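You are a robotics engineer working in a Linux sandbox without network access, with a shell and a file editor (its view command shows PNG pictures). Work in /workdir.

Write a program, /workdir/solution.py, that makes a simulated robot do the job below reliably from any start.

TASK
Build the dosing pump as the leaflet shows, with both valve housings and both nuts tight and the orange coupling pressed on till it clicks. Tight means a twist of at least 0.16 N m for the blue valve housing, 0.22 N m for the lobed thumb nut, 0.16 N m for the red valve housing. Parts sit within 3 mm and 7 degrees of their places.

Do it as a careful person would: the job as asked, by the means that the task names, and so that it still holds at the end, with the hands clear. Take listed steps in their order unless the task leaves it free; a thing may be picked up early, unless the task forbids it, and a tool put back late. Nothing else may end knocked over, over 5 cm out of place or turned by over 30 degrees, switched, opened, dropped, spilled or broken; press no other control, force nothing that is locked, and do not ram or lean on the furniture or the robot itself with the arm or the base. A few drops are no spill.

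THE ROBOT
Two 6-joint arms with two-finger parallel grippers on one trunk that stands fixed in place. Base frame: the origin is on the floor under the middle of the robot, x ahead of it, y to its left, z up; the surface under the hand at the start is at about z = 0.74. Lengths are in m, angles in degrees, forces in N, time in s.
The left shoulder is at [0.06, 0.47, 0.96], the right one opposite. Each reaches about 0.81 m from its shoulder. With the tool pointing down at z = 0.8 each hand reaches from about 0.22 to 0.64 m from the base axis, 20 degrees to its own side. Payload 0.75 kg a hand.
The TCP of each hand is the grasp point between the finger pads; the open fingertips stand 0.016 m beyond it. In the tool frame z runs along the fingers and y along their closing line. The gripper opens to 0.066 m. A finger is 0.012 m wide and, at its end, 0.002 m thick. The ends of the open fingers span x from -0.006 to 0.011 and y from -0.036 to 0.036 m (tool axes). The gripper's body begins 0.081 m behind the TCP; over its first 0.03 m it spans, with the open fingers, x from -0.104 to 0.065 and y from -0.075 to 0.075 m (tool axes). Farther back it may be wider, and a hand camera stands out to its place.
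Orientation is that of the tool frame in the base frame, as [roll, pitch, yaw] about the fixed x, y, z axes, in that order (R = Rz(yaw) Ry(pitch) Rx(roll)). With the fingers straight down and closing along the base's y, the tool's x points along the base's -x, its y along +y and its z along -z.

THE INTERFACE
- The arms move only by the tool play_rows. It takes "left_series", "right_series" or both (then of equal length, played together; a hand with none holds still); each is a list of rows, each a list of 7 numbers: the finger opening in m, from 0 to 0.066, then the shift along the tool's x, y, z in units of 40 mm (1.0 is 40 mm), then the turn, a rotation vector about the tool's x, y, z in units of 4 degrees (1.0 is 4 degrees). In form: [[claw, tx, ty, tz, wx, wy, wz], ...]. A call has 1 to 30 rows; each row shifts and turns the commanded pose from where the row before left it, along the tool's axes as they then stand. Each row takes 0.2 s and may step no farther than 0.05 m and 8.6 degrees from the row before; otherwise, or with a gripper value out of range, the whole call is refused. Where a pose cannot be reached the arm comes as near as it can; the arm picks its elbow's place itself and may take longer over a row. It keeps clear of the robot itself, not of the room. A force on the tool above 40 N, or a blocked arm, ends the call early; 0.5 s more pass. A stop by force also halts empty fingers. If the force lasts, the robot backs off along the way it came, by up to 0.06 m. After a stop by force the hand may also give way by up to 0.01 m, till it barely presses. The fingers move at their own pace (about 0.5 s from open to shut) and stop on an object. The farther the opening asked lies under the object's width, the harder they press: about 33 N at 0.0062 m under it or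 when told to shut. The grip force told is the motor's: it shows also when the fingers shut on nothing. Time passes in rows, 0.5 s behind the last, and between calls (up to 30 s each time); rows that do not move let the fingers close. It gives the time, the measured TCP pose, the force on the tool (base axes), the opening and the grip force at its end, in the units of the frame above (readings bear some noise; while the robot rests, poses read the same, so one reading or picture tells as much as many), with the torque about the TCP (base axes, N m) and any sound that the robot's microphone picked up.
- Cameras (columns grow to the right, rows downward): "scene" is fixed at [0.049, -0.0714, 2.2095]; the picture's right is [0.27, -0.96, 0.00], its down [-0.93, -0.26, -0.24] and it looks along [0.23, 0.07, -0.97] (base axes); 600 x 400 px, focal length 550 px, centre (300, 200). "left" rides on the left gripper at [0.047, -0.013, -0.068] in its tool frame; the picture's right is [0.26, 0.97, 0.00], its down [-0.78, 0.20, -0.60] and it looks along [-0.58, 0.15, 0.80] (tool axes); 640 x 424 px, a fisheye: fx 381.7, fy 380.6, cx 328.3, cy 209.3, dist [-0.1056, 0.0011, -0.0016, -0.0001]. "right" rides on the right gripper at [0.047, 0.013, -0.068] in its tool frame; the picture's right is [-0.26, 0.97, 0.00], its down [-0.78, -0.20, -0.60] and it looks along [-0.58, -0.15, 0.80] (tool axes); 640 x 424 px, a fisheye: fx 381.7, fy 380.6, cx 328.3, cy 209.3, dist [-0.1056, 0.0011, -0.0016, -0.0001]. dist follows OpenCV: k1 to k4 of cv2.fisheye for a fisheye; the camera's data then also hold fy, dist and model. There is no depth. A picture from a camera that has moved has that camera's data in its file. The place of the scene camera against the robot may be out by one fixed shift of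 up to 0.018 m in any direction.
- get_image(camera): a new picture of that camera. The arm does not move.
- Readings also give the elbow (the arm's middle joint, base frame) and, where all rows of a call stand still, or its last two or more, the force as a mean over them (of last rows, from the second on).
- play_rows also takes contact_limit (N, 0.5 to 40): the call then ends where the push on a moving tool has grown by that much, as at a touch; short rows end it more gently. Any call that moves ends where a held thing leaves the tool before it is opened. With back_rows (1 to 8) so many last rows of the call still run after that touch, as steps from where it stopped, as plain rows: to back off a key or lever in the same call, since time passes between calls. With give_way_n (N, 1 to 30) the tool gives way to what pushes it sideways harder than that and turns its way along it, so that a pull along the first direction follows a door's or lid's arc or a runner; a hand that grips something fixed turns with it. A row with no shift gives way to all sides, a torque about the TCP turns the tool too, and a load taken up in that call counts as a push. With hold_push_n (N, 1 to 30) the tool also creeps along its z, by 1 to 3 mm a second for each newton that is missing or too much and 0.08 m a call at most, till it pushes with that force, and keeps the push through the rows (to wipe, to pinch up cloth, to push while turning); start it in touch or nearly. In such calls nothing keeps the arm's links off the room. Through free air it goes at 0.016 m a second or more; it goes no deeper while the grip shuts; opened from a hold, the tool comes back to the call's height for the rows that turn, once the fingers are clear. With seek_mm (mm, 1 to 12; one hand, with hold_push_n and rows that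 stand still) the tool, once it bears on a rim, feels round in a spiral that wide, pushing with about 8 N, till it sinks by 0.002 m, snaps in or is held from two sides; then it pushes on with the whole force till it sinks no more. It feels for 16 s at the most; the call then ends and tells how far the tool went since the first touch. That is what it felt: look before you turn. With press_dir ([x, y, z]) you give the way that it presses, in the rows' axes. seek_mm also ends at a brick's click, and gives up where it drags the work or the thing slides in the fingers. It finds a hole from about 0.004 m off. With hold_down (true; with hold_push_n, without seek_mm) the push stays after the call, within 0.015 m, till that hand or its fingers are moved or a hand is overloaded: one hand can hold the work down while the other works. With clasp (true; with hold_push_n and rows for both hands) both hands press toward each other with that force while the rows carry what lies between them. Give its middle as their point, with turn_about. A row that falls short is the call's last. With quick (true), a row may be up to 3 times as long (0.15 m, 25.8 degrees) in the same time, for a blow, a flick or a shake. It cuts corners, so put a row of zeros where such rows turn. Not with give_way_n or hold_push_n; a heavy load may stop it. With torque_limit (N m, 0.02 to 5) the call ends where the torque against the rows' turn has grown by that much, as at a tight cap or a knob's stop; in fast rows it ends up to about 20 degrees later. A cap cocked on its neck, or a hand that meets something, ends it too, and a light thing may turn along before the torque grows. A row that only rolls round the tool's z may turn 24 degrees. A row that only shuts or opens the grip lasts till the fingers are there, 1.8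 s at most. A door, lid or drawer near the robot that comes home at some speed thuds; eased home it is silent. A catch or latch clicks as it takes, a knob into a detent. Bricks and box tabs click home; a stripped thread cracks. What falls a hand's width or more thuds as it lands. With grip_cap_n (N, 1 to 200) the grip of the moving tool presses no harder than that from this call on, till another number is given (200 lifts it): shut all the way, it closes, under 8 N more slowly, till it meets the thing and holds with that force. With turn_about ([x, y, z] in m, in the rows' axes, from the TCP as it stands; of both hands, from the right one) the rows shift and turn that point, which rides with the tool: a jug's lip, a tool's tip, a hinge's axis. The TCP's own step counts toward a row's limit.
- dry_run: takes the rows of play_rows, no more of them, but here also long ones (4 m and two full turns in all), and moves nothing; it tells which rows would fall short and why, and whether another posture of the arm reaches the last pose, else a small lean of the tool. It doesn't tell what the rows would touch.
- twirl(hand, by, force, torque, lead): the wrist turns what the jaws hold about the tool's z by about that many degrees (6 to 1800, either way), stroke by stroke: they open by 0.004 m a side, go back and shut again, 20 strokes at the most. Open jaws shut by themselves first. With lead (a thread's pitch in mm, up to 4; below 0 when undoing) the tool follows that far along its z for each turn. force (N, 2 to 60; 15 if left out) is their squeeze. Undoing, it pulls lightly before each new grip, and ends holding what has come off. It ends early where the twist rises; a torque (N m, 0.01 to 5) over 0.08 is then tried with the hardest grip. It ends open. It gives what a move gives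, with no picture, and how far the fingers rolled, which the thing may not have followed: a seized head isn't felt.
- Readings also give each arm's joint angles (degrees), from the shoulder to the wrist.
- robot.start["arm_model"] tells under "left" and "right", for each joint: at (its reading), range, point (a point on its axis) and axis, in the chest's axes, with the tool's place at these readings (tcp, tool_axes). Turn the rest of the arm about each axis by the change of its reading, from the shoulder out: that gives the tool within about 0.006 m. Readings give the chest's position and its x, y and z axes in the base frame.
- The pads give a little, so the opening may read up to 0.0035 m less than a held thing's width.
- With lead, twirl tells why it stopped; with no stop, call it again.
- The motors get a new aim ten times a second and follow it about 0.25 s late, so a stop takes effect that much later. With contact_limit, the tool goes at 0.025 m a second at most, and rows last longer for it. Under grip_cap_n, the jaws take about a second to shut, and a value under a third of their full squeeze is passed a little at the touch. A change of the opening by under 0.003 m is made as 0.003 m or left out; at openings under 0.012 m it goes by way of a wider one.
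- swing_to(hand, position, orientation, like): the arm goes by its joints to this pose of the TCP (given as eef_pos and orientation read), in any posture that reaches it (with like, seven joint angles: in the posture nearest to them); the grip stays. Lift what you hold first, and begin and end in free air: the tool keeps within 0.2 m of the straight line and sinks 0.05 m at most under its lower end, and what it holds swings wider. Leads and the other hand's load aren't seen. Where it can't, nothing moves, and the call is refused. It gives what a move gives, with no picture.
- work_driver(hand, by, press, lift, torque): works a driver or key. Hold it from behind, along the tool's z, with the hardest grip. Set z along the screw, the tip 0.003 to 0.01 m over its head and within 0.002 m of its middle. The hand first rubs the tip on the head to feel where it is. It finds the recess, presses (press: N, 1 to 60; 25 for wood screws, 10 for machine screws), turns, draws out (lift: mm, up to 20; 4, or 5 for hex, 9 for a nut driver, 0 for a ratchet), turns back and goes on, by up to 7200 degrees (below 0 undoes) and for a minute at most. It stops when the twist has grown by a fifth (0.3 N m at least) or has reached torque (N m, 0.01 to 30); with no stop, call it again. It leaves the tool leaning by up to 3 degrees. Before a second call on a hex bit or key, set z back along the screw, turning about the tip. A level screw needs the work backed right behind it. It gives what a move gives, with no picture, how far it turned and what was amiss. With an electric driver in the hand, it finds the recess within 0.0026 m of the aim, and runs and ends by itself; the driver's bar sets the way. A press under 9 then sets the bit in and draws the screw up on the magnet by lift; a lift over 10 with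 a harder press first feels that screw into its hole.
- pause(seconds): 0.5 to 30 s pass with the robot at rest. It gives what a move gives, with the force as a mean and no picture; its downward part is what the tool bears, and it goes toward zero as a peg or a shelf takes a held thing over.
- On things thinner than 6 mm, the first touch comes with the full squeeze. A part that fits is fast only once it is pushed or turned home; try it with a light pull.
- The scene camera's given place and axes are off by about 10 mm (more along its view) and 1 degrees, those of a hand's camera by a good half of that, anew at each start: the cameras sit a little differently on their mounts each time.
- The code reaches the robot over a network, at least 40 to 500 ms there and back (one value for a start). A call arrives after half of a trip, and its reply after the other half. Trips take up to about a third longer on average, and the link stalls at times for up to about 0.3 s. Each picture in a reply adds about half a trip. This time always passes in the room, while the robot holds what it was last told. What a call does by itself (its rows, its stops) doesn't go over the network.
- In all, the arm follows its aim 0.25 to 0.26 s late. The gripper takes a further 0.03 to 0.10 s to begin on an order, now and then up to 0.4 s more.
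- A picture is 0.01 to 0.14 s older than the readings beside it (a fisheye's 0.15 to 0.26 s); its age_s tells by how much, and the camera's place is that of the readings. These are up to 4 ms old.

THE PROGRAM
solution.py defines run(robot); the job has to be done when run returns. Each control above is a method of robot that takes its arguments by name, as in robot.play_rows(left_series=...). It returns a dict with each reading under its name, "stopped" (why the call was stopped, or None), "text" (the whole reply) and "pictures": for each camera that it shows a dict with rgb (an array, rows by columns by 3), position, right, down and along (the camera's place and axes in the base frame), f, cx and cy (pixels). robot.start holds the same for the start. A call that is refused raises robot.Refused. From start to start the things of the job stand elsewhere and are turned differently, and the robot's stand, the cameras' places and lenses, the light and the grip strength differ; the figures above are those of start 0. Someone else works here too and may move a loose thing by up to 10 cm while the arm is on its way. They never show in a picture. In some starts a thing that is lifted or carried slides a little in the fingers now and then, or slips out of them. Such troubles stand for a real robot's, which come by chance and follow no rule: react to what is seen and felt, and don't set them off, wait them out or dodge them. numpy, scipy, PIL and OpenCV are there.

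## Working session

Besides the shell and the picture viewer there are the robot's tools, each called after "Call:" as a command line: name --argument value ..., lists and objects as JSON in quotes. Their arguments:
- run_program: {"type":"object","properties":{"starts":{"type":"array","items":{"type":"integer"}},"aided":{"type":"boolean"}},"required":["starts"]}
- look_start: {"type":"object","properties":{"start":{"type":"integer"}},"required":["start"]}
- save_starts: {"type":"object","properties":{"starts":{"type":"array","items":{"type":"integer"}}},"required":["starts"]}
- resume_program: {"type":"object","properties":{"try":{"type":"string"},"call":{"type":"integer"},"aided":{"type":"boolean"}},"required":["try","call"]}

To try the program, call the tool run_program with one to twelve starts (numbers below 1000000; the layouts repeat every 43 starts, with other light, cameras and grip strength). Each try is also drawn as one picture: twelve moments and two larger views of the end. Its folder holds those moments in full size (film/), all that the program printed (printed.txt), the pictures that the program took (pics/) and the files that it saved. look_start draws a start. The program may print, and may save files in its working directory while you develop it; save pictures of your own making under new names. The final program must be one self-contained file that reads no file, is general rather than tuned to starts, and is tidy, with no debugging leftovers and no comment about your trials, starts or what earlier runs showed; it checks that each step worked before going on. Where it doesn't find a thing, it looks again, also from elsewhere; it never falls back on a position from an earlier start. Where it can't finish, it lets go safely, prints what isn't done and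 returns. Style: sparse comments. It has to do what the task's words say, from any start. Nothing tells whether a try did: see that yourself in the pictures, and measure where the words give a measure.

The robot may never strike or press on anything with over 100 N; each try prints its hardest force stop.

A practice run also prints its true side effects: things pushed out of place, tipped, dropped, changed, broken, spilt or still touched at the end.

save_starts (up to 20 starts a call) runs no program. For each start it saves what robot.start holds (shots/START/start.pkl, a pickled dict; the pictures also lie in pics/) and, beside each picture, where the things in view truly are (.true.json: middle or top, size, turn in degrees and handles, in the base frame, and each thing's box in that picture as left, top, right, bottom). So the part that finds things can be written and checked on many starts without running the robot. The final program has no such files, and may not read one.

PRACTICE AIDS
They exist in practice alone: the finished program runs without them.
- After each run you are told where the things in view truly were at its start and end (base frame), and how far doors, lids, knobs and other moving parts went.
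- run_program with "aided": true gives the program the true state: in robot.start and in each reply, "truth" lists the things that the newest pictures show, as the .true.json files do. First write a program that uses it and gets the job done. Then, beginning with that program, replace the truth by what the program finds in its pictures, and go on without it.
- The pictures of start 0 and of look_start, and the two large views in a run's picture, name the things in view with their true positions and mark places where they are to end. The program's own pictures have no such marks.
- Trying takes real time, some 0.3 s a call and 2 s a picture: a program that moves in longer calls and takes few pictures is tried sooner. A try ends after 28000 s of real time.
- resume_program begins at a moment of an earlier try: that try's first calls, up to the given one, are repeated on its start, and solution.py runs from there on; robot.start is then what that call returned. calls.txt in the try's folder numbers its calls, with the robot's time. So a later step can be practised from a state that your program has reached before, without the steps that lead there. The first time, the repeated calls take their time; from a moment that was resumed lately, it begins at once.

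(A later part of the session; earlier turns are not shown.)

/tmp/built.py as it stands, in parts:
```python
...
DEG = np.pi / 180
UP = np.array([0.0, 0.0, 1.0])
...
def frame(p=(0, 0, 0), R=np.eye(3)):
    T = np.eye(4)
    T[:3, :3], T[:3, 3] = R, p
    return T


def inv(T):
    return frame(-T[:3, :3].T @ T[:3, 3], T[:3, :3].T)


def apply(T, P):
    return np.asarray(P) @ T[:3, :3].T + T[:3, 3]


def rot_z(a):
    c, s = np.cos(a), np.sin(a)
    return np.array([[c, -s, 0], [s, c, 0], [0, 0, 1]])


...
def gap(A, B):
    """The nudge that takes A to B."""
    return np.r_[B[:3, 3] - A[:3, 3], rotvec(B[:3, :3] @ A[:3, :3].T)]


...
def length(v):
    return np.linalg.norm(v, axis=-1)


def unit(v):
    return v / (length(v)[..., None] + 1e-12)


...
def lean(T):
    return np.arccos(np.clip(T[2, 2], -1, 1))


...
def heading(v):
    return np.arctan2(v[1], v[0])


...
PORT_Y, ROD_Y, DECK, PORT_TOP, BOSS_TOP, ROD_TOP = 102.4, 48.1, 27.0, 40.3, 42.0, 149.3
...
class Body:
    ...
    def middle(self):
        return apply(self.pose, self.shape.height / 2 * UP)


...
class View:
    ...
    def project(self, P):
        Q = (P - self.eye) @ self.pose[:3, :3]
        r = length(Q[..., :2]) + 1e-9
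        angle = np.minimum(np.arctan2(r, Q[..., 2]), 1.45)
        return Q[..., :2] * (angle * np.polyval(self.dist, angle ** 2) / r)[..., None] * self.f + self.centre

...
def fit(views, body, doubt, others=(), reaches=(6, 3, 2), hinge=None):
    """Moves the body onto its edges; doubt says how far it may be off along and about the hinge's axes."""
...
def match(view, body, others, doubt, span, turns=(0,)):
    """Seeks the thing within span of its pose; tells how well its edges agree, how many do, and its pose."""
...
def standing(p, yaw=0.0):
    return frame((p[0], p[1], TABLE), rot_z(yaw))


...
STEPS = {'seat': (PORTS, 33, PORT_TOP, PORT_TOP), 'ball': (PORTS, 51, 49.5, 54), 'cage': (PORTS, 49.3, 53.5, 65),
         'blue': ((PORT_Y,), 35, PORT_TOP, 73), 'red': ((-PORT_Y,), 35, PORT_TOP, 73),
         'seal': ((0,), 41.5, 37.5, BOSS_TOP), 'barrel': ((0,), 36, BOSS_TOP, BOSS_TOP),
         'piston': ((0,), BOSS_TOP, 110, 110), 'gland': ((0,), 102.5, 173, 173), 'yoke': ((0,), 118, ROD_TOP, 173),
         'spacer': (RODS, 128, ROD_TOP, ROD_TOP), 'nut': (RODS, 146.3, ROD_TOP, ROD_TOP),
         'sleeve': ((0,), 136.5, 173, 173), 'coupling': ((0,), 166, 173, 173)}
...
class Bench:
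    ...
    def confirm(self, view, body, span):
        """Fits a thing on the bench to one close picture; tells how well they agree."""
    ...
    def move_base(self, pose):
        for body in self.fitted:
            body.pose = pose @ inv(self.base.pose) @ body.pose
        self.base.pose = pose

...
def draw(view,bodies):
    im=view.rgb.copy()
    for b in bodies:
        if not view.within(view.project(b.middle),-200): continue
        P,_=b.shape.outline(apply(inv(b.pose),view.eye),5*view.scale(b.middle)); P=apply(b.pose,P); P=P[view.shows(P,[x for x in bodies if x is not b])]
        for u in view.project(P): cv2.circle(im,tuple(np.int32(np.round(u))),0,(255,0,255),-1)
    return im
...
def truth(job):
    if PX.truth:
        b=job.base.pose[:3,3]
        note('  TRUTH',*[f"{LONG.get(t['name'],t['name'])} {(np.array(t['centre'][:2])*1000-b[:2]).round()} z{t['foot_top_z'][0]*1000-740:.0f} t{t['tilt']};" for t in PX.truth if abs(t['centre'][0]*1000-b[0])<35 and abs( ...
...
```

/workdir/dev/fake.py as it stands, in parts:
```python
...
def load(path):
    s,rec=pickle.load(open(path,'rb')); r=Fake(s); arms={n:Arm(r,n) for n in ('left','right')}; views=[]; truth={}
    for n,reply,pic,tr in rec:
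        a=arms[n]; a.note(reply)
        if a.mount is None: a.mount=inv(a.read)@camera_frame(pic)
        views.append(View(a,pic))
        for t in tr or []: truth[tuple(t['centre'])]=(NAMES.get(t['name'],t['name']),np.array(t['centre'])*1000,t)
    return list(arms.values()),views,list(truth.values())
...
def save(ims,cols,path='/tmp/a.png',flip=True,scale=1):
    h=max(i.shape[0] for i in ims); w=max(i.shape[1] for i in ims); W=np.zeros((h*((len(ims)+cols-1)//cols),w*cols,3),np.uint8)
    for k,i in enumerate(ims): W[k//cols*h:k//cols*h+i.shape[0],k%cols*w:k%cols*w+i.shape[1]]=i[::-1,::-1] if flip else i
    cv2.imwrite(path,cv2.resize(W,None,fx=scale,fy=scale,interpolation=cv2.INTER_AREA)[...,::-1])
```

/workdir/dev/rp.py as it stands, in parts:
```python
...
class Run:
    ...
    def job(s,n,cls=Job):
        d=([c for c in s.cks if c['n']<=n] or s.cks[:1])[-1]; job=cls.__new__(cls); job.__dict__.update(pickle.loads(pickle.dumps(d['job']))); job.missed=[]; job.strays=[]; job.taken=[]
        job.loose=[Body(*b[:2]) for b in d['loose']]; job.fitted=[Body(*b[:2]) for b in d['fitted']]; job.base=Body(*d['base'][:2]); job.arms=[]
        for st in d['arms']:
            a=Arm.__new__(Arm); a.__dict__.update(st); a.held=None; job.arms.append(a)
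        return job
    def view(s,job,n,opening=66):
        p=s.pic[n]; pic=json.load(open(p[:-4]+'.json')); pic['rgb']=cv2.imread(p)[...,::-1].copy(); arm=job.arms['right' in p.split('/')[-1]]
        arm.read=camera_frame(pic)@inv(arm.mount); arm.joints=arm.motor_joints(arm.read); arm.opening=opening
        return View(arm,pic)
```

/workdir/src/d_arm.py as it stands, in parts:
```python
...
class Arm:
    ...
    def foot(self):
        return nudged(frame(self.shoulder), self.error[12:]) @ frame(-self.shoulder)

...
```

```bash
cd /workdir; for s in 87 93 99 94 100 105; do echo == $s; grep -h -E " X |TROUBLE|seek_mm" runs/047_start$s/log.txt | sed -e 's/tilt \[[^]]*\]//' -e 's/ t [0-9.]*//' -e 's/.*seek_mm.*touch:/      went/' -e 's/stopped in row.*//' -e 's/  */ /g' | grep -v "X text" | cut -c1-150; done
```

```text
== 87
 59 X NUT right tilt 29 [ 36. 45. 49. 21. 65. -53.] short 0 [ 1.7 1.4 10.2] 32.4
 67 X aside [0. 0.] appr off [-1. 0.6 3.2] F [-4.9 -3.6 -0.4]
 69 X press off [1.8 2.5 1.9] F [ 4.2 1.6 12.9] |
 went [-0.0016, -0.002, -0.0023] | 
 71 X seek off [-0.1 0.1 -0.1] F [-7.3 -5.1 -1.9] |
 83 X aside [-0.1 -1.5] appr off [-0.6 -2. 1.7] F [-5.2 -3.9 0. ]
 85 X press off [ 1.4 -0.4 -1. ] F [ 2.6 -0.6 14.2] |
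 went [-0.0028, 0.011, 0.0012]
 87 X seek off [-1.5 10.6 0.6] F [1.1 0.2 7.9] |
 95 X aside [-1.7 -1.8] appr off [-1.1 -2.2 3.7] F [-1.7 -0.7 0.8]
 97 X press off [ 0. -1.2 -0.4] F [ 1.5 -0.1 12.5] |
 went [0.0037, 0.0002, 0.0003]
 99 X seek off [ 3.1 -1.1 0.3] F [-13.9 -10.5 -2. ] |
 111 X aside [-3.5 2.9] appr off [-5.8 1.9 2.5] F [1.8 1.3 0.1]
 113 X press off [-2.7 4.2 1.3] F [8.2 4.8 4.9] |
 115 X rim stroke 100 off [13. 4. -8.9] F [-4.2 -6.6 4.8] |
 117 X pull3 off [ 5.8 4.7 -4.5] F [-7.4 -8.9 -1. ] |
 126 X aside [-0. 0.] appr off [ 0.6 -1. 3.8] F [-3.6 -2.4 -1.4]
 128 X press off [2.7 1.5 1.1] F [ 5.6 2.2 11.4] |
 went [-0.0013, -0.0017, -0.0029] | 
 130 X seek off [ 1.2 0.1 -1.5] F [-9. -4.9 -3.6] |
 132 X stroke 105 off [ 4.3 -0.9 -2.3] F [-2.7 -5.5 4.7] |
 134 X pull2 off [ 2. -1.3 -1.7] F [-3.8 -7.8 -6.4] |
 136 X pull3 off [ 2. -1.3 -1.6] F [-4.2 -7. -7.3] |
 138 X pull5 off [ 1.4 -1.3 -1.5] F [-2.3 -5.3 -6.2] |
 140 X back off [ 3.4 -1.3 -2.1] F [7.4 6.7 4.4] |
 144 X free off [-1.6 -0.8 27.1] F [-0.2 -1. -3.1] |
 186 X NUT left tilt 29 [-41. 40. 58. -9. 51. 5.] short 0 [ 0.1 0.4 11.5] 32.4
 191 X aside [-0. 0.] appr off [0.3 0.6 5.2] F [-2.7 3.5 0.6]
 193 X press off [ 1.2 0.1 -0.3] F [-3.4 4.9 12.5] | T [536. 29.] z146.0 t0
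 went [0.0053, -0.0001, 0.0006]
 195 X seek off [6.6 0.2 0.7] F [-9.7 2.8 6.3] | T [541. 29.] z147.0 t2
 201 X aside [1.4 0.5] appr off [0.6 0.9 4.4] F [ 2.4 -2.1 0. ]
 203 X press off [ 1.4 -0.1 0.5] F [-0.2 2.7 10.2] | T [537. 28.] z146.0 t5
 went [0.005, 0.0002, -0.0015]
 205 X seek off [ 6.8 -0.2 -1.4] F [-12.5 9.2 6.1] | T [542. 29.] z147.0 t1
 212 X aside [2.2 1.1] appr off [ 2. -0. 4.4] F [ 1.3 -0.9 1.8]
 214 X press off [ 2.3 -0.9 -0.9] F [-2.6 4.3 14.1] | T [538. 29.] z146.0 t0
 went [0.0002, -0.0002, -0.0005]
 216 X seek off [ 2.5 -0.6 -1.2] F [-6.6 2. 2.2] | T [538. 29.] z146.0 t0
 232 X aside [-0. 0.] appr off [-0.5 0.1 3.3] F [ 8.1 -7. -0.4]
 234 X press off [ 0.8 -1.2 0.9] F [ 3.5 -2.9 0.5] | T [542. 35.] z147.0 t3
 went [-0.0109, -0.0015, -0.0105] | 
 236 X seek off [-9. -3.3 -9.8] F [-1.3 2.8 1.3] | T [532. 33.] z136.0 t4
 238 X stroke 45 off [ -9.1 -0. -10.7] F [-11.5 6.1 3.9] | T [533. 37.] z135.0 t3
 240 X pull2 off [-9.9 2. -5.5] F [-11. 4.8 -2.2] | T [532. 39.] z140.0 t4
 242 X pull3 off [-8.1 3.5 9.9] F [-8.5 4.6 -1.8] | T [534. 41.] z156.0 t4
 244 X pull5 off [-7.1 3.8 31.2] F [-9.7 6.2 -1.2] | T [534. 42.] z176.0 t4
 246 X back off [-7.5 4.7 20.5] F [-0.6 0.5 1.3] | T [534. 42.] z166.0 t4
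 250 X free off [-7.7 5.4 52.6] F [-6.4 3.3 -2.7] |
== 93
 58 X NUT right tilt 14 [ 41. 46. 43. 13. 82. -47.] short 0 [ 1.2 0.4 11.6] 32.4
 63 X aside [-0. 0.] appr off [0.5 0.2 4.8] F [3.1 2.1 1.7]
 65 X press off [ 1. 0.6 -0.8] F [-4.6 -4. 3.5] |
 went [0.0033, 0.0002, 0.0006]
 67 X seek off [ 4.1 0.1 -0.4] F [ 2.9 0.2 12. ] |
 75 X aside [0.6 1.4] appr off [0.7 1.1 4.9] F [1.6 3.2 1.9]
 77 X press off [1. 1.2 1. ] F [-0.8 -0.5 7.2] |
 went [0.0051, -0.0072, 0.0015]
 79 X seek off [ 6.4 -5.5 2.5] F [ 4.6 4. 14.8] |
 90 X aside [2.5 0.1] appr off [1.8 0.3 2.5] F [-4.3 -4.3 -0.7]
 92 X press off [ 3.5 1.2 -3.3] F [ 0.2 -0.5 12.3] |
 went [-0.0046, 0.0077, 0.0013]
 94 X seek off [-0.7 8.8 -2. ] F [-1.2 -0.9 8.8] |
 105 X aside [ 3.5 -2.8] appr off [ 4.5 -3.5 3.5] F [-7.3 -6.6 -0.9]
 107 X press off [ 5.4 -2.4 1.7] F [ 1. -0.3 8.8] |
 109 X rim stroke 105 off [-1.3 -5.3 1.8] F [-8. -9.8 5.9] |
 111 X pull3 off [-4.7 -5.1 8.4] F [ -8.2 -10. -2.7] |
 118 X aside [-0. -0.] appr off [ 1.2 0.7 12.4] F [8.7 7.3 1.4]
 120 X press off [1. 0.7 2.6] F [8.1 6.3 6.3] |
 went [-0.0012, -0.0036, 0.0002] | 
 122 X seek off [ 0.9 -1. 3. ] F [-4.5 -3. -3.2] |
 124 X stroke 111 off [ 1.8 -1.8 0.4] F [ -7.3 -10.1 5.7] |
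 126 X pull2 off [ 1.6 -1.5 0.8] F [ 1.8 -1.4 -3.4] |
 128 X pull3 off [ 1.5 -1.7 0.9] F [ 3.8 2.1 -2.9] |
 130 X pull5 off [-0.5 -1.6 1.3] F [ 4. 3.8 -4.4] |
 132 X back off [-1.1 -2.3 1.3] F [-0.1 -3.2 -7.4] |
 139 X free off [ -2.8 -11.5 27.4] F [-1.1 -2.1 -1.9] |
 159 X NUT left tilt 36 [-48. 30. 79. 15. 39. -30.] short 0 [1. 0.5 8.8] 32.4
 167 X aside [-0. 0.] appr off [-0.7 0.4 2.5] F [-1.1 0.9 1.1]
 169 X press off [0.5 0.6 0.7] F [-6.9 7. 10.3] | T [483. 48.] z146.0 t1
 went [-0.0016, 0.0, -0.0006]
 171 X seek off [-0.2 0.7 0.5] F [ 2.5 -4.1 4. ] | T [481. 48.] z146.0 t0
 182 X aside [-1.4 0.6] appr off [-1.6 1.1 1.1] F [-4.2 2.5 5.2]
 184 X press off [-1.4 1.1 1.1] F [-4.9 4.1 5.1] | T [481. 48.] z146.0 t0
 went [0.0, 0.0005, -0.0003]
 186 X seek off [-1.2 1.2 1.1] F [-2. -0.8 6.8] | T [481. 49.] z146.0 t0
 199 X aside [ 1.8 -1.7] appr off [ 2.4 -1. 5.3] F [-1.3 1.9 0.4]
 201 X press off [ 5. -4. 4.6] F [-0.9 0.2 6.9] | T [488. 43.] z146.0 t8
 went [0.0021, -0.0019, -0.0102] | 
 203 X seek off [ 7.1 -6.1 -5.9] F [-1. 0.7 2.5] | T [490. 41.] z136.0 t8
 208 X aside [ 0. -0.] appr off [ 0. -0.5 5.4] F [-1.3 0.9 -0.3]
 210 X press off [ 2. -3. 4.5] F [0.1 0.8 4.5] | T [485. 44.] z146.0 t6
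 went [-0.0029, 0.0041, -0.0014]
 212 X seek off [-0.9 1.1 2.6] F [-3.5 -1.8 8.6] | T [481. 49.] z146.0 t0
 214 X stroke 85 off [0.6 0.7 2.3] F [-12.5 4.2 3.4] | T [481. 49.] z146.0 t0
 216 X pull2 off [0.3 0.9 2.4] F [-10.3 -0.4 -6.3] | T [480. 49.] z146.0 t0
 218 X pull3 off [0.4 0.9 2.5] F [-10.8 0.5 -5.3] | T [480. 49.] z146.0 t0
 220 X pull5 off [0.3 0.9 2.6] F [-8.1 -1.6 -7. ] | T [480. 49.] z146.0 t0
 222 X back off [0.1 1.1 2.3] F [ 4.4 -6.1 7.1] | T [480. 49.] z146.0 t0
 227 X free off [ 6.4 10.1 57.9] F [-0.5 0.9 -0.1] | T [480. 49.] z146.0 t0
== 99
 58 X NUT right tilt -0 [ 49. 47. 40. 0. 92. -45.] short 0 [ 1.2 1.1 11.2] 32.599999999999994
 64 X aside [0. 0.] appr off [-0.9 0.2 3.4] F [-3.9 -2.9 13.3]
 66 X press off [-1.1 -0.1 3.4] F [-8.5 -7.4 4.3] |
 went [0.0044, 0.0013, 0.0013]
 68 X seek off [1.7 0.7 5.3] F [ 7.4 10.9 12.1] |
 81 X aside [-0.8 1.3] appr off [-1. 0.8 3.6] F [-0.8 -1.1 -2.7]
 83 X press off [-0.7 1. 1.3] F [7.9 8.1 4.6] |
 went [-0.0003, -0.0036, -0.0017] | 
 85 X seek off [-0.9 -2.2 -0.6] F [4.3 4.8 8.7] |
 97 X aside [-0.7 -2.4] appr off [-0.7 -3.3 5. ] F [-1. -0.3 -2.2]
 99 X press off [ 0.6 -0.9 -0.4] F [8.4 8.2 5.9] |
 went [0.0024, -0.0082, 0.0069]
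 101 X seek off [ 3.5 -8.8 6.3] F [-5. -6.3 -0.9] |
 109 X aside [-0.6 -4.5] appr off [-0.8 -4.5 4.9] F [-3.1 -2.3 0. ]
 111 X press off [-0.9 -4.4 1.7] F [-3.4 -3.8 5.7] |
 113 X rim stroke 195 off [ 3. -0.2 -0.6] F [ -5.7 -10.5 12. ] |
 115 X pull3 off [ 3.3 -0.7 -0.1] F [-11.1 -16.2 -9.5] |
 120 X TROUBLE the arm was stopped on its way
== 94
 59 X NUT right tilt 21 [ 38. 48. 41. 21. 83. -67.] short 0 [ 2.3 1.2 11.9] 32.4
 62 X aside [-0. -0.] appr off [-0.3 -0.2 3.3] F [-2.8 -1.7 0. ]
 64 X press off [0.9 1.3 2.4] F [4. 1.8 9.9] | T [481. -43.] z148.0 t1
 went [0.001, -0.0049, -0.0022] | 
 66 X seek off [ 1.8 -3.4 0.2] F [-2.3 0. -2.6] | T [482. -48.] z146.0 t0
 74 X aside [ 1.4 -0.5] appr off [ 0.9 -0.8 2.3] F [3.8 1.9 5. ]
 76 X press off [ 0.9 -0.8 2.4] F [2.3 1.6 3.9] | T [482. -45.] z148.0 t1
 went [-0.0007, -0.0021, -0.0015] | 
 78 X seek off [ 0.4 -1.7 0.8] F [-3.9 -2.6 1.7] | T [482. -48.] z146.0 t0
 84 X aside [-2.3 0.9] appr off [-3.1 0.5 4.9] F [-7.4 -5.6 -1.5]
 86 X press off [-0.9 3.4 1.5] F [ 3.4 0.8 12.3] | T [481. -43.] z148.0 t0
 went [0.0009, -0.0036, -0.0021]
 88 X seek off [ 0.3 -0.5 -0.6] F [-2.9 -6.8 5.1] | T [482. -48.] z146.0 t0
 94 X aside [-4.3 -1.4] appr off [-4.6 -1.5 5.2] F [3.3 2.1 0.9]
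 96 X press off [-2.4 -1.4 0.9] F [ 3.2 1. 13.2] | T [480. -48.] z148.0 t1
 98 X rim stroke 130 off [ 3.5 -3.4 -0.7] F [-12.4 -17.2 4.9] | T [482. -48.] z146.0 t0
 100 X pull3 off [ 3.3 -3.5 -0.6] F [ -7.7 -14.4 -6.6] | T [482. -48.] z146.0 t1
 115 X aside [-0. 0.] appr off [-4. 2.5 3.6] F [-12.1 1.3 -0.4]
 117 X press off [-1.4 3.4 2.3] F [-0.9 10.2 6.6] | T [479. -49.] z140.0 t26
 went [0.0149, -0.0081, -0.0105] | 
 119 X seek off [13.8 -4.9 -8.1] F [-0.6 -0.6 1.2] | T [495. -57.] z129.0 t27
 121 X stroke 130 off [ -9.4 -14.5 -8.3] F [-12.2 -17.2 6.2] | T [471. -70.] z129.0 t28
 123 X pull2 off [-13.3 -7.4 -5.7] F [-5. -7.4 -1.4] | T [468. -64.] z132.0 t27
 125 X pull3 off [-13.5 -8.2 7.8] F [-5.1 -6.4 -2.7] | T [467. -64.] z146.0 t27
 127 X pull5 off [-14. -8.7 24.4] F [-4.3 -5.6 -1.6] | T [467. -65.] z162.0 t27
 129 X back off [-13.2 -7.7 23.8] F [3.4 4.5 1.7] | T [468. -64.] z160.0 t27
 134 X free off [-14.3 -8.6 59.9] F [-4.3 -5.2 -3.4] |
 173 X NUT left tilt 22 [-45. 37. 61. 0. 62. -9.] short 0 [ 0.6 0.6 11.8] 32.4
 177 X aside [0. 0.] appr off [-0.2 0.3 5.2] F [-0.8 0.1 0.7]
 179 X press off [1.4 0.2 0.6] F [-0.8 1.7 13.3] |
 went [-0.0017, 0.0009, -0.0012] | 
 181 X seek off [-0.2 0.9 -0.4] F [ 2.4 -2.8 -0.1] |
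 193 X aside [ 0.6 -1.4] appr off [ 0.8 -1. 2.8] F [-2.5 3.2 1. ]
 195 X press off [ 4.2 -4.5 1.3] F [-0.6 0. 10.4] |
 went [-0.0008, 0.0039, -0.001]
 197 X seek off [ 3.4 -0.3 0.5] F [-2.6 -0.2 4.7] |
 205 X aside [1.9 1.6] appr off [ 3.7 1. 12.6] F [ 7.7 -6.1 -0.5]
 207 X press off [2.1 1.4 5.1] F [ 5. -6. 0.5] |
 went [-0.0104, -0.0061, -0.0113] | 
 209 X seek off [-6. -7.2 -7.7] F [-1.6 1.3 4.7] |
 216 X aside [-0. 0.] appr off [-1.1 0.8 3.3] F [ 2.2 -1.5 3.9]
 218 X press off [-0. -0.6 1.8] F [ 3. -2.6 1.7] |
 went [0.0108, 0.0102, -0.0093] | 
 220 X seek off [10.8 9.6 -7.4] F [0.4 0.5 2.4] |
 222 X stroke 70 off [16.3 -9.6 -8.3] F [-0.8 -0.9 3.5] |
 224 X pull2 off [13.6 -6.1 -3.8] F [-7.6 5. -1. ] |
 226 X pull3 off [13.1 -5.8 9.3] F [-2.8 1.8 -0.5] |
 228 X pull5 off [11.4 -4.5 13. ] F [-2.2 1.4 0.3] |
 230 X back off [ 10.4 -4.2 -12.8] F [ 5.3 -2.7 -1.2] |
 234 X free off [10.7 -2.9 50.5] F [-1.4 1.6 -0.4] |
== 100
 58 X NUT right tilt 7 [ 40. 40. 51. 3. 83. -50.] short 0 [ 0.3 -0.1 10.4] 32.300000000000004
 64 X aside [-0. -0.] appr off [-0.3 -0.4 3.5] F [1.5 2.5 2. ]
 66 X press off [ 0.3 -0.9 1.7] F [-5.2 -4.2 5.9] |
 went [0.004, -0.0058, 0.0017]
 68 X seek off [ 4.2 -7. 3.2] F [ 3.7 2. 11.8] |
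 76 X aside [ 0.3 -1.5] appr off [ 0. -1.3 4.6] F [2.6 1.7 1.9]
 78 X press off [ 0.7 -1.4 1. ] F [ 1. -0.8 11.4] |
 went [0.0016, -0.0005, 0.0014]
 80 X seek off [ 2. -2.2 2.4] F [-12.1 -14.8 1.1] |
 91 X aside [0.3 2.5] appr off [-1. 2.1 4.1] F [ 0.1 -1. 2.4]
 93 X press off [1.1 4. 3.6] F [ 3.8 2.6 14. ] |
 went [0.0017, -0.0083, -0.0032]
 95 X seek off [ 2.3 -4.2 0.5] F [-0.5 -2. 1.4] |
 104 X aside [0.4 4.5] appr off [1.7 3.7 2.7] F [4.3 0.4 9.3]
 106 X press off [1.4 3.6 2.8] F [ 0.3 -2.5 2.9] |
 108 X rim stroke 160 off [-0.5 -1.1 1.6] F [-7.2 -9.3 4. ] |
 110 X pull3 off [-2.9 -0.8 9.5] F [-8.7 -8.8 -2.3] |
 120 X aside [ 0. -0.] appr off [ 0.1 -0.9 3.4] F [0.5 1. 1.2]
 122 X press off [ 2.2 -0.3 1.7] F [1. 0.1 9. ] |
 went [0.0003, 0.0047, -0.0136] | 
 124 X seek off [ 2.5 5.2 -11.9] F [-3.2 -2. 1.2] |
 126 X stroke 155 off [ 3.2 -6. -12.3] F [-5.4 -7.7 4.8] |
 128 X pull2 off [ 1. -6.7 -10.2] F [-7.8 -8. -2.8] |
 130 X pull3 off [ 0.8 -6.6 6.5] F [-7.7 -8.3 -2.2] |
 132 X pull5 off [ 0.2 -6.5 24.7] F [-7.9 -8.9 -2.3] |
 134 X back off [ 0.4 -6.5 20.2] F [-4.5 -5. 0.2] |
 138 X free off [-2.5 -8.3 47.9] F [-5.8 -5.7 -2.4] |
 155 X NUT right tilt 22 [ 44. 51. 35. 13. 78. -49.] short 0 [-0.1 0. 10.4] 32.300000000000004
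 159 X aside [ 0. -0.] appr off [ 0.1 -0.2 5.5] F [-5.8 -6. -1.6]
 161 X press off [ 1.2 -0.4 0.9] F [ 1.8 -1.6 15.9] | T [479. -2.] z146.0 t0
 went [-0.0026, 0.0029, 0.0015]
 163 X seek off [-1. 2.6 2.6] F [-5. -6.3 2. ] | T [477. 1.] z147.0 t1
 171 X aside [-1.5 -0.1] appr off [-1.8 -0.4 4.7] F [0.9 1.2 0.9]
 173 X press off [-0.7 -0.4 1.2] F [-3.1 -3.8 7.3] | T [477. -2.] z146.0 t0
 went [-0.0009, -0.0004, 0.0018]
 175 X seek off [-1.4 -1.1 2.9] F [ -5. -10.5 -0.5] | T [477. -1.] z145.0 t5
 180 X aside [-0.6 -2.4] appr off [-5.4 3.5 2.8] F [ 1.8 7.8 14.2]
 182 X press off [-3.1 -3.9 3.5] F [-7.8 -4.7 3. ] | T [474. -4.] z146.0 t6
 went [0.0035, 0.0012, -0.0012] | 
 184 X seek off [ 0.3 -2.7 2.4] F [-8.2 -8.5 -1.9] | T [477. -2.] z147.0 t0
 193 X aside [0. 0.] appr off [ 2.4 -2.1 3.3] F [ -7.4 -14. 7.4]
 195 X press off [ 2.4 -2.1 3.3] F [ -8. -13.2 5.6] | T [479. -2.] z146.0 t1
 went [-0.0013, -0.0004, -0.0014]
 197 X seek off [ 1.5 -1.4 2.1] F [-11.8 -3.5 3. ] | T [478. -2.] z147.0 t0
 199 X stroke 90 off [-1.3 -0. 1.4] F [-10.2 -6.7 3.4] | T [477. -2.] z146.0 t0
 201 X pull2 off [-1.9 -0.3 1.6] F [-9.8 -6.4 -5.9] | T [476. -2.] z146.0 t0
 203 X pull3 off [-1.9 -0.3 1.6] F [-8.6 -6.2 -5.5] | T [476. -2.] z146.0 t0
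 205 X pull5 off [-2. -0.4 1.7] F [-8.4 -4.8 -7. ] | T [476. -2.] z146.0 t0
 207 X back off [-1.8 -0.4 1.5] F [-2.7 4.9 1.9] | T [476. -2.] z146.0 t0
 212 X free off [ 3. -11.8 32.6] F [-0.9 -1.1 1.3] | T [476. -2.] z146.0 t0
== 105
 59 X NUT right tilt 1 [ 49. 28. 73. -0. 78. -37.] short 0 [ 2.6 1.3 11.6] 32.4
 65 X aside [0. 0.] appr off [ 0.1 -0.9 4.1] F [1.1 1.8 3. ]
 67 X press off [-0.6 -0.9 0.7] F [-0.4 0.4 14. ] | T [380. -98.] z146.0 t0
 went [0.0024, -0.001, 0.0016]
 69 X seek off [ 1.7 -1.5 2. ] F [-1.4 -2.5 11.4] | T [383. -99.] z148.0 t1
 77 X aside [ 1.3 -0.8] appr off [ 0.9 -1.6 3.6] F [-1.6 -2.8 -0.2]
 79 X press off [ 0.9 -1.2 1. ] F [-2.1 -2.8 3.7] | T [383. -98.] z146.0 t0
 went [0.0051, -0.0043, 0.0019]
 81 X seek off [ 5.5 -5.8 2.9] F [5.3 8.2 7.9] | T [ 388. -102.] z148.0 t1
 90 X aside [-2.5 -0. ] appr off [-2.8 0.1 3. ] F [0.7 0.6 1. ]
 92 X press off [-1.8 1.4 2.3] F [0.8 1.7 9. ] | T [382. -95.] z148.0 t1
 went [-0.007, 0.0024, -0.0005]
 94 X seek off [-8.6 3.8 1.8] F [-5.6 -7.3 9.1] | T [375. -93.] z148.0 t0
 102 X aside [-3.9 2.3] appr off [-5.1 2.9 2. ] F [-3.7 -1.2 8.5]
 104 X press off [-4.5 3. 2. ] F [-4. -2.5 3.7] | T [378. -94.] z148.0 t1
 106 X rim stroke 196 off [ 9.8 -8. 2.3] F [3.1 1.8 3.1] | T [ 391. -104.] z148.0 t2
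 108 X pull3 off [ 4.6 -8.6 4.2] F [-0.8 0.4 -3.2] | T [ 386. -104.] z150.0 t1
 118 X aside [-0. 0.] appr off [-0.6 -0.9 1.9] F [-3.1 -2. 1.4]
 120 X press off [-0.1 -1.3 0.5] F [-4. -4.4 10.6] | T [382. -98.] z146.0 t0
 went [-0.002, 0.012, 0.0009]
 122 X seek off [-1.9 11.2 1.3] F [ 1.7 2.3 13.9] | T [380. -86.] z146.0 t4
 124 X stroke 195 off [ -2.7 -14.6 1.2] F [5.3 7. 5.3] | T [ 379. -109.] z146.0 t4
 126 X pull2 off [ -6.1 -18. 1.7] F [-0.2 0.3 -3.1] | T [ 376. -112.] z147.0 t3
 128 X pull3 off [ -7.6 -19.3 9.2] F [ 0.7 -1.2 -3.6] | T [ 375. -113.] z156.0 t2
 130 X pull5 off [ -7.2 -18.7 27.4] F [ 0.1 -0.2 -2.9] | T [ 375. -113.] z173.0 t2
 132 X back off [ -6.1 -17.5 28.3] F [4.7 4.4 0. ] | T [ 376. -112.] z173.0 t3
 136 X free off [ -8.2 -19.7 60.1] F [ 0.8 -0.1 -2.9] |
 150 X NUT right tilt 7 [ 54. 44. 46. 3. 84. -41.] short 0 [ 0.6 1.1 12.5] 32.4
 155 X aside [ 0. -0.] appr off [-0.1 -0.1 5.4] F [0.9 1.9 1.4]
 157 X press off [-0.2 0.4 0.9] F [-0.9 0.9 11.2] | T [383. -2.] z146.0 t0
 went [-0.0007, 0.0103, 0.0009]
 159 X seek off [-0.5 11. 2. ] F [ 3.1 5.5 15.4] | T [383. 8.] z145.0 t7
 173 X aside [ 1.5 -0.2] appr off [ 1.5 -0. 1.9] F [-5.7 -7.9 -0.7]
 175 X press off [3.6 3.4 0.5] F [ 5. 3.5 13.5] | T [388. 3.] z145.0 t7
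 went [0.0067, -0.0018, -0.0007]
 177 X seek off [10.3 2.3 -0.3] F [ 4.7 2.4 16. ] | T [395. 2.] z144.0 t7
 187 X aside [-1.2 -2.2] appr off [-1.3 -1.6 1.1] F [-3.2 -5.3 -0.5]
 189 X press off [-1.1 -0.7 0.8] F [-1.4 -2.3 12. ] | T [384. -1.] z146.0 t6
 went [0.008, -0.0054, 0.0]
 191 X seek off [ 7.2 -5.6 0.6] F [ 4.2 3.4 15.8] | T [392. -6.] z146.0 t6
 205 X aside [0. 0.] appr off [0.1 0.3 1.8] F [0.5 0.7 1.7]
 207 X press off [ 0.4 -0.2 0.4] F [-2.9 -4. 8.1] | T [386. -1.] z146.0 t0
 went [0.0077, -0.0065, 0.0012]
 209 X seek off [ 8.2 -6.6 1.6] F [ 2.7 1.3 13.4] | T [393. -7.] z146.0 t3
 211 X stroke 135 off [ -8.5 -1.1 -10. ] F [-5.1 -9.1 6.4] |
 213 X pull2 off [-10.2 -2.8 -8.3] F [-3.7 -9. -2.3] |
 215 X pull3 off [-11. -4. 2.2] F [-3.4 -6.3 -2.6] |
 217 X pull5 off [-11.4 -4.5 16.2] F [-2.6 -5.6 -2.8] |
 219 X back off [-10.7 -2.9 16.7] F [4. 3.8 1.5] |
 223 X free off [-12.9 -4.5 48.9] F [ 0.1 -0.6 -3.1] |
```

```bash
cd /workdir/dev; cat > t_nv2.py <<'E'
from rp import *
import re
ims=[]
for name in sys.argv[1:]:
    r=Run(name); look=None
    for l in r.log:
        m=re.match(r' *(\d+) +look nut',l)
        if m: look=int(m[1])
        m=re.match(r' *(\d+) +shut (\S+)',l)
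        if m and look:
            n=int(m[1]); j=r.job(n); v0=r.view(j,look,53.6); v=r.view(j,n,float(m[2]))
            b=min((b for b in j.loose if b.kind=='nut'),key=lambda b:length(b.middle-v.tool[:3,3]))
            if length(b.middle-v.tool[:3,3])>25: look=None; continue
            s0=j.confirm(v0,b,12); p0=b.pose; s=j.confirm(v,b,3)
            T=lambda k:[np.array(t['centre'][:2])*1000 for t in r.truth[k] if t['name']=='lobed thumb nut' and length(np.array(t['centre'][:2])*1000-b.middle[:2])<10]
            u=np.int32(v.project(b.middle)); box=[max(u[0]-120,0),max(u[1]-100,0),u[0]+120,u[1]+100]
            v.rgb=np.uint8(255*(v.rgb/255.)**0.55)
            ims.append(draw(v,[b],2,box)); print(name,n,round(s0,2),round(s,2),'moved',gap(p0,b.pose)[:3].round(1),'turn %.0f'%(gap(p0,b.pose)[5]/DEG),'truly',[(y-x) for x,y in zip(T(look),T(n))],'grasp',apply(inv(v.tool)@b.pose,18*UP).round(1)); look=None
save(ims[:12],4)
E
python3 t_nv2.py 047_start94 047_start87 047_start93 047_start99 047_start100 047_start105
```

```text
047_start94 55 0.62 0.56 moved [-0.7  2.   0.2] turn 0 truly [array([-1.,  2.])] grasp [ 2.2  0.7 11.9]
047_start94 144 0.63 0.55 moved [-1.   2.5  0. ] turn -3 truly [] grasp [ 1.8  1.2 11.5]
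047_start87 54 0.64 0.63 moved [-0.3  0.4  0.4] turn 1 truly [] grasp [ 1.7  1.4 10.2]
047_start87 156 0.66 0.58 moved [-1.   2.7 -0. ] turn -2 truly [] grasp [ 1.5  1.5 11.7]
047_start93 54 0.55 0.52 moved [-1.4  1.1  0.3] turn -1 truly [] grasp [ 1.2  0.4 11.7]
047_start93 154 0.7 0.63 moved [-0.2  2.3  1. ] turn 2 truly [array([1., 2.])] grasp [1.  0.5 8.8]
047_start99 54 0.71 0.59 moved [0.2 0.6 0. ] turn 0 truly [] grasp [ 1.   1.1 11.4]
047_start100 53 0.6 0.63 moved [-0.1  0.7  0. ] turn 0 truly [] grasp [ 0.3 -0.1 10.4]
047_start100 150 0.61 0.64 moved [-0.3 -1.2  0.5] turn -0 truly [array([ 0., -1.])] grasp [-0.1 -0.  10.4]
047_start105 54 0.48 0.58 moved [-1.2  0.6  0.4] turn -0 truly [array([-1.,  1.])] grasp [ 4.   1.5 10.5]
047_start105 146 0.65 0.52 moved [1.3 0.6 0.1] turn 0 truly [] grasp [ 0.6  1.1 12.5]
```

View /tmp/a.png

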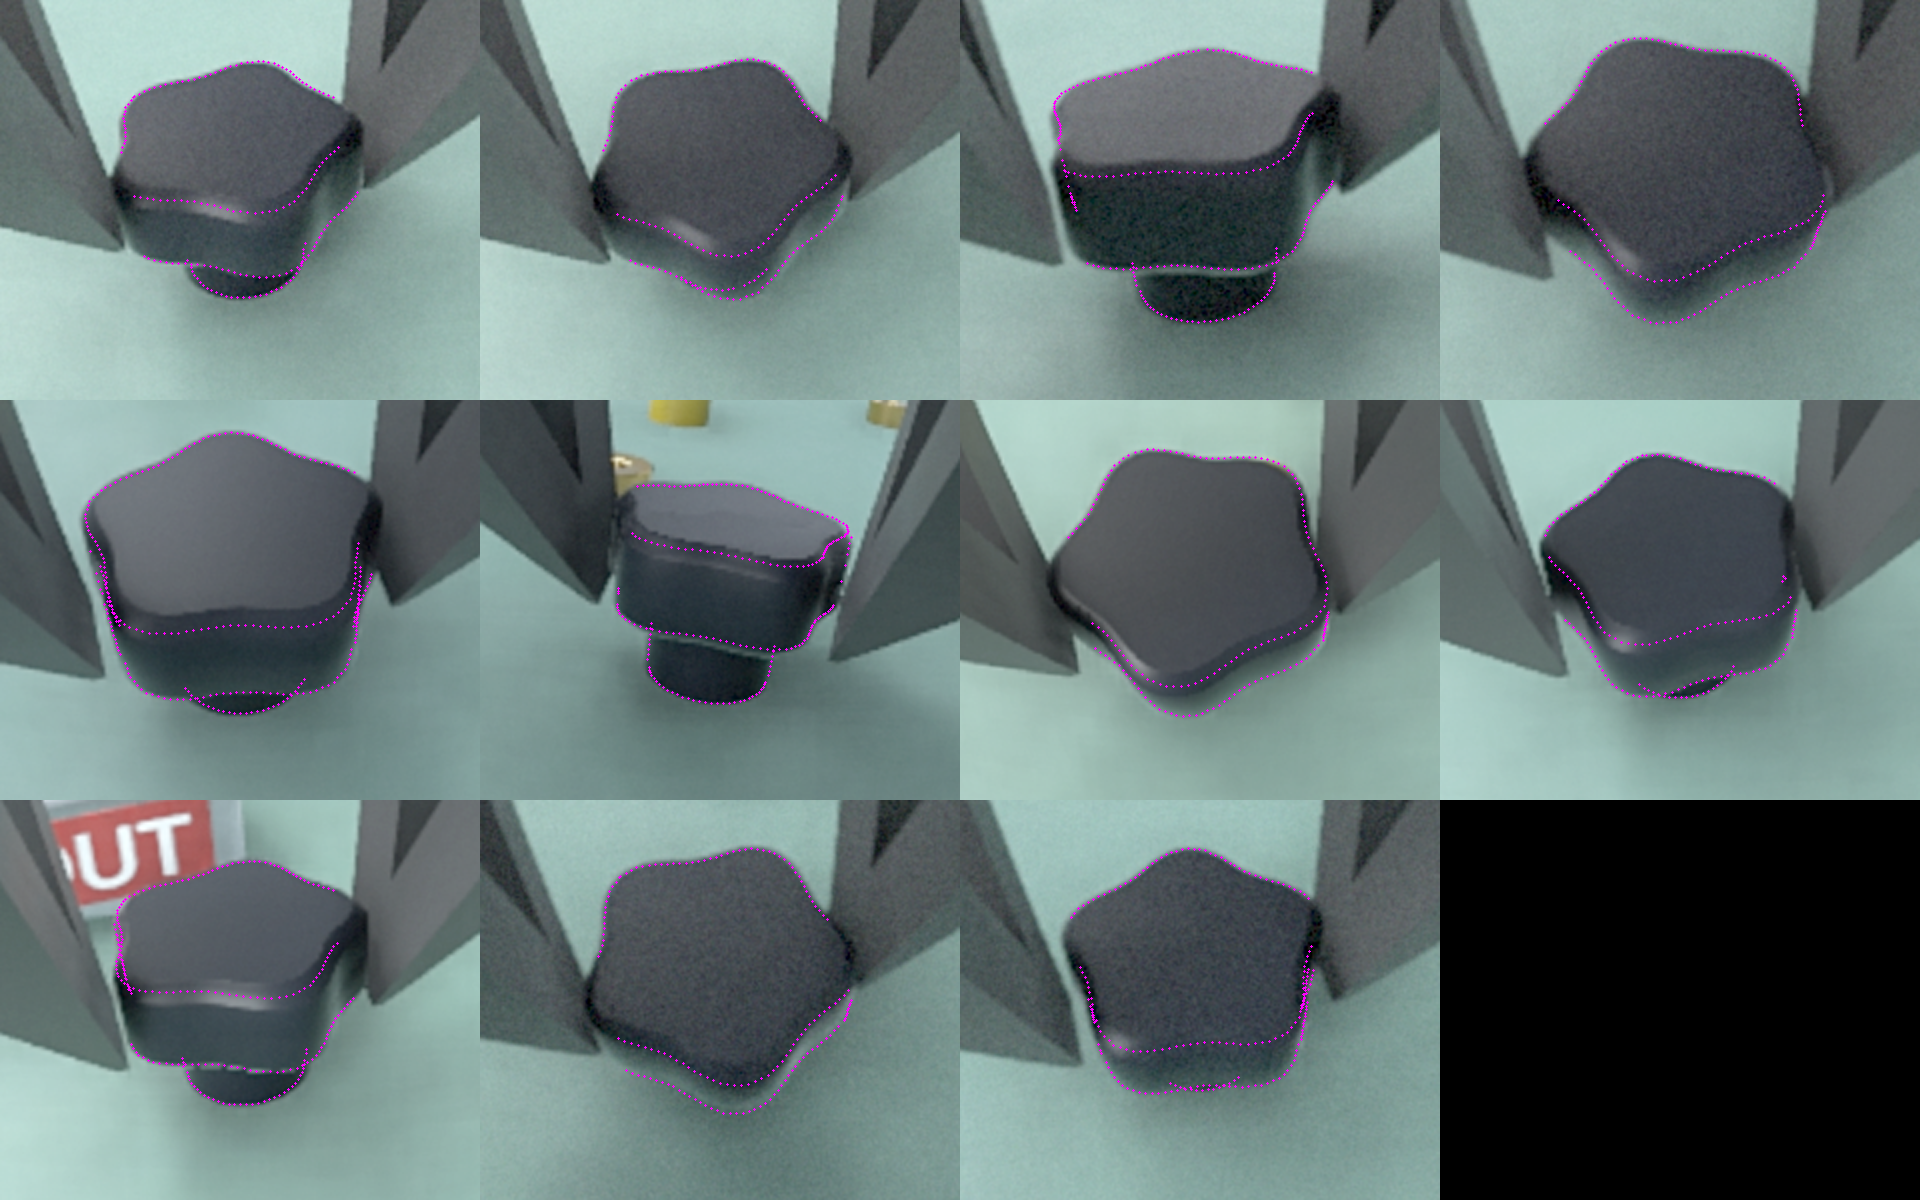

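```bash
cd /workdir/dev; cat > t_aim.py <<'E'
# error of (held thing - target) as seen, against the truth, for ways of fitting the pump
from rp import *
import re
LONG={'seat':'valve seat','cage':'ball cage','spacer':'brass spacer','barrel':'pump barrel','piston':'pump piston','gland':'rod gland','yoke':'pump yoke','sleeve':'stroke sleeve','nut':'lobed thumb nut','blue':'blue valve housing'}
rows=[]
for name in sys.argv[1:]:
    try: r=Run(name)
    except Exception: continue
    kind=None; first=False
    for i,l in enumerate(r.log):
        m=re.match(r' *(\d+) (MOVE|RELAY) (\w+)',l)
        if m: kind=m[3] if m[2]=='MOVE' else None; first=True
        m=re.match(r' *(\d+) +hold (\S+) .*est lean (\S+) foot \[(.*)\]',l)
        if not(m and first and kind in ('gland','spacer','nut','sleeve','piston') and 'base support' in r.log[i+1]): continue
        first=False; n=int(m[1]); foot=np.array(m[4].split(),float); T=r.truth[n] or []
        c=lambda k:[np.array(t['centre'])*1000 for t in T if t['name']==LONG[k]]
        seats=sorted(c('seat'),key=lambda p:p[1]); held=[p for p in c(kind) if length((p-foot)[:2])<9 and p[2]>foot[2]]
        if len(seats)<2 or not held or float(m[3])>3: continue
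        mid=np.mean(seats+c('barrel'),0); along=unit(seats[1]-seats[0])
        j=r.job(n); v=r.view(j,n,float(m[2]))
        # bring the model to the true base, so that the search starts near
        pose=standing(mid,heading(along)-np.pi/2); j.move_base(pose)
        y=0 if kind in('gland','sleeve','piston') else np.copysign(ROD_Y,(foot-mid)@along)
        hb=min((b for b in j.loose if b.kind==kind),key=lambda b:0); hb.pose=frame(foot)
        true=(held[0]-mid-y*along)[:2]; z=STEPS[kind][2]; out=[]
        pump,others=j.pump()
        s,cnt,p0=match(v,pump,others,np.array([3,3,.8,.002,.002,.02]),11,np.arange(-3,4)*1.3*DEG)
        if s<0.42+12/(cnt+1): continue
        poses=[p0]
        for d,dz in ((0.006,.8),(0.02,.8),(0.02,2.5)):
            b=Body('base',p0,pump.shape); fit([v],b,np.array([3,3,dz,d,d,.02]),others,(4,3,2),frame(apply(p0,100*UP))); poses.append(b.pose)
        az=heading(v.tool[:,1])-np.pi/2
        for p in poses: out.append((rot_z(-az)[:2,:2]@((foot-apply(p,[0,y,z]))[:2]-true)))
        rows.append((name,n,kind,cnt,np.array(out),lean(poses[2])/DEG))
pickle.dump(rows,open(f'/tmp/aim_{sys.argv[1]}.pkl','wb'))
E
cat > t_aim_s.py <<'E'
import pickle,glob,numpy as np
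np.set_printoptions(precision=2,suppress=True,linewidth=200)
R=sum([pickle.load(open(p,'rb')) for p in glob.glob('/tmp/aim_*.pkl')],[])
for k in ('piston','gland','spacer','nut','sleeve'):
    E=np.array([r[4] for r in R if r[2]==k]); print(k,len(E),'lean %.2f'%np.mean([r[5] for r in R if r[2]==k]))
    for i in range(E.shape[1]): print('   mean',E[:,i].mean(0),'sd',E[:,i].std(0),'worst',np.sort(np.hypot(*E[:,i].T))[-4:])
E
rm -f /tmp/aim_*; (python3 t_aim.py $(ls ../runs | grep -E '^046|^038') & python3 t_aim.py $(ls ../runs | grep -E '^041|^040'); wait); python3 t_aim_s.py
```

```text
piston 15 lean 0.26
   mean [-0.6  -0.85] sd [1.12 0.81] worst [2.01 2.17 2.57 2.9 ]
   mean [-0.45 -0.85] sd [1.1  0.78] worst [1.89 1.96 2.34 3.08]
   mean [-0.32 -0.88] sd [1.18 0.78] worst [2.16 2.25 2.35 3.16]
   mean [-0.06 -0.84] sd [1.2  0.76] worst [2.   2.24 2.4  3.15]
gland 15 lean 0.29
   mean [ 0.2  -0.16] sd [0.72 0.52] worst [1.02 1.38 1.57 1.79]
   mean [ 0.26 -0.25] sd [0.7  0.56] worst [1.13 1.15 1.61 1.89]
   mean [ 0.31 -0.32] sd [0.75 0.59] worst [1.35 1.35 1.66 1.88]
   mean [ 0.39 -0.34] sd [0.79 0.58] worst [1.34 1.43 1.8  2.05]
spacer 32 lean 0.35
   mean [-0.11 -0.07] sd [0.87 0.59] worst [1.61 1.76 1.8  2.2 ]
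   mean [-0.06 -0.15] sd [0.88 0.65] worst [1.71 1.75 1.99 2.03]
   mean [-0.05 -0.19] sd [0.88 0.68] worst [1.72 1.81 1.94 2.12]
   mean [-0.03 -0.2 ] sd [0.9  0.68] worst [1.5  1.75 1.93 2.23]
nut 16 lean 0.38
   mean [-0.09  0.02] sd [0.69 0.7 ] worst [1.12 1.34 1.54 1.96]
   mean [-0.1  -0.09] sd [0.67 0.72] worst [1.29 1.33 1.47 1.68]
   mean [-0.11 -0.14] sd [0.69 0.72] worst [1.32 1.38 1.44 1.73]
   mean [-0.09 -0.15] sd [0.7  0.73] worst [1.31 1.42 1.53 1.71]
sleeve 9 lean 0.26
   mean [0.33 0.03] sd [0.82 0.47] worst [1.02 1.11 1.27 1.61]
   mean [0.52 0.01] sd [0.92 0.48] worst [1.08 1.26 1.31 1.86]
   mean [ 0.56 -0.01] sd [0.99 0.49] worst [1.23 1.27 1.39 1.93]
   mean [ 0.78 -0.02] sd [1.09 0.5 ] worst [1.33 1.53 1.82 2.25]
```

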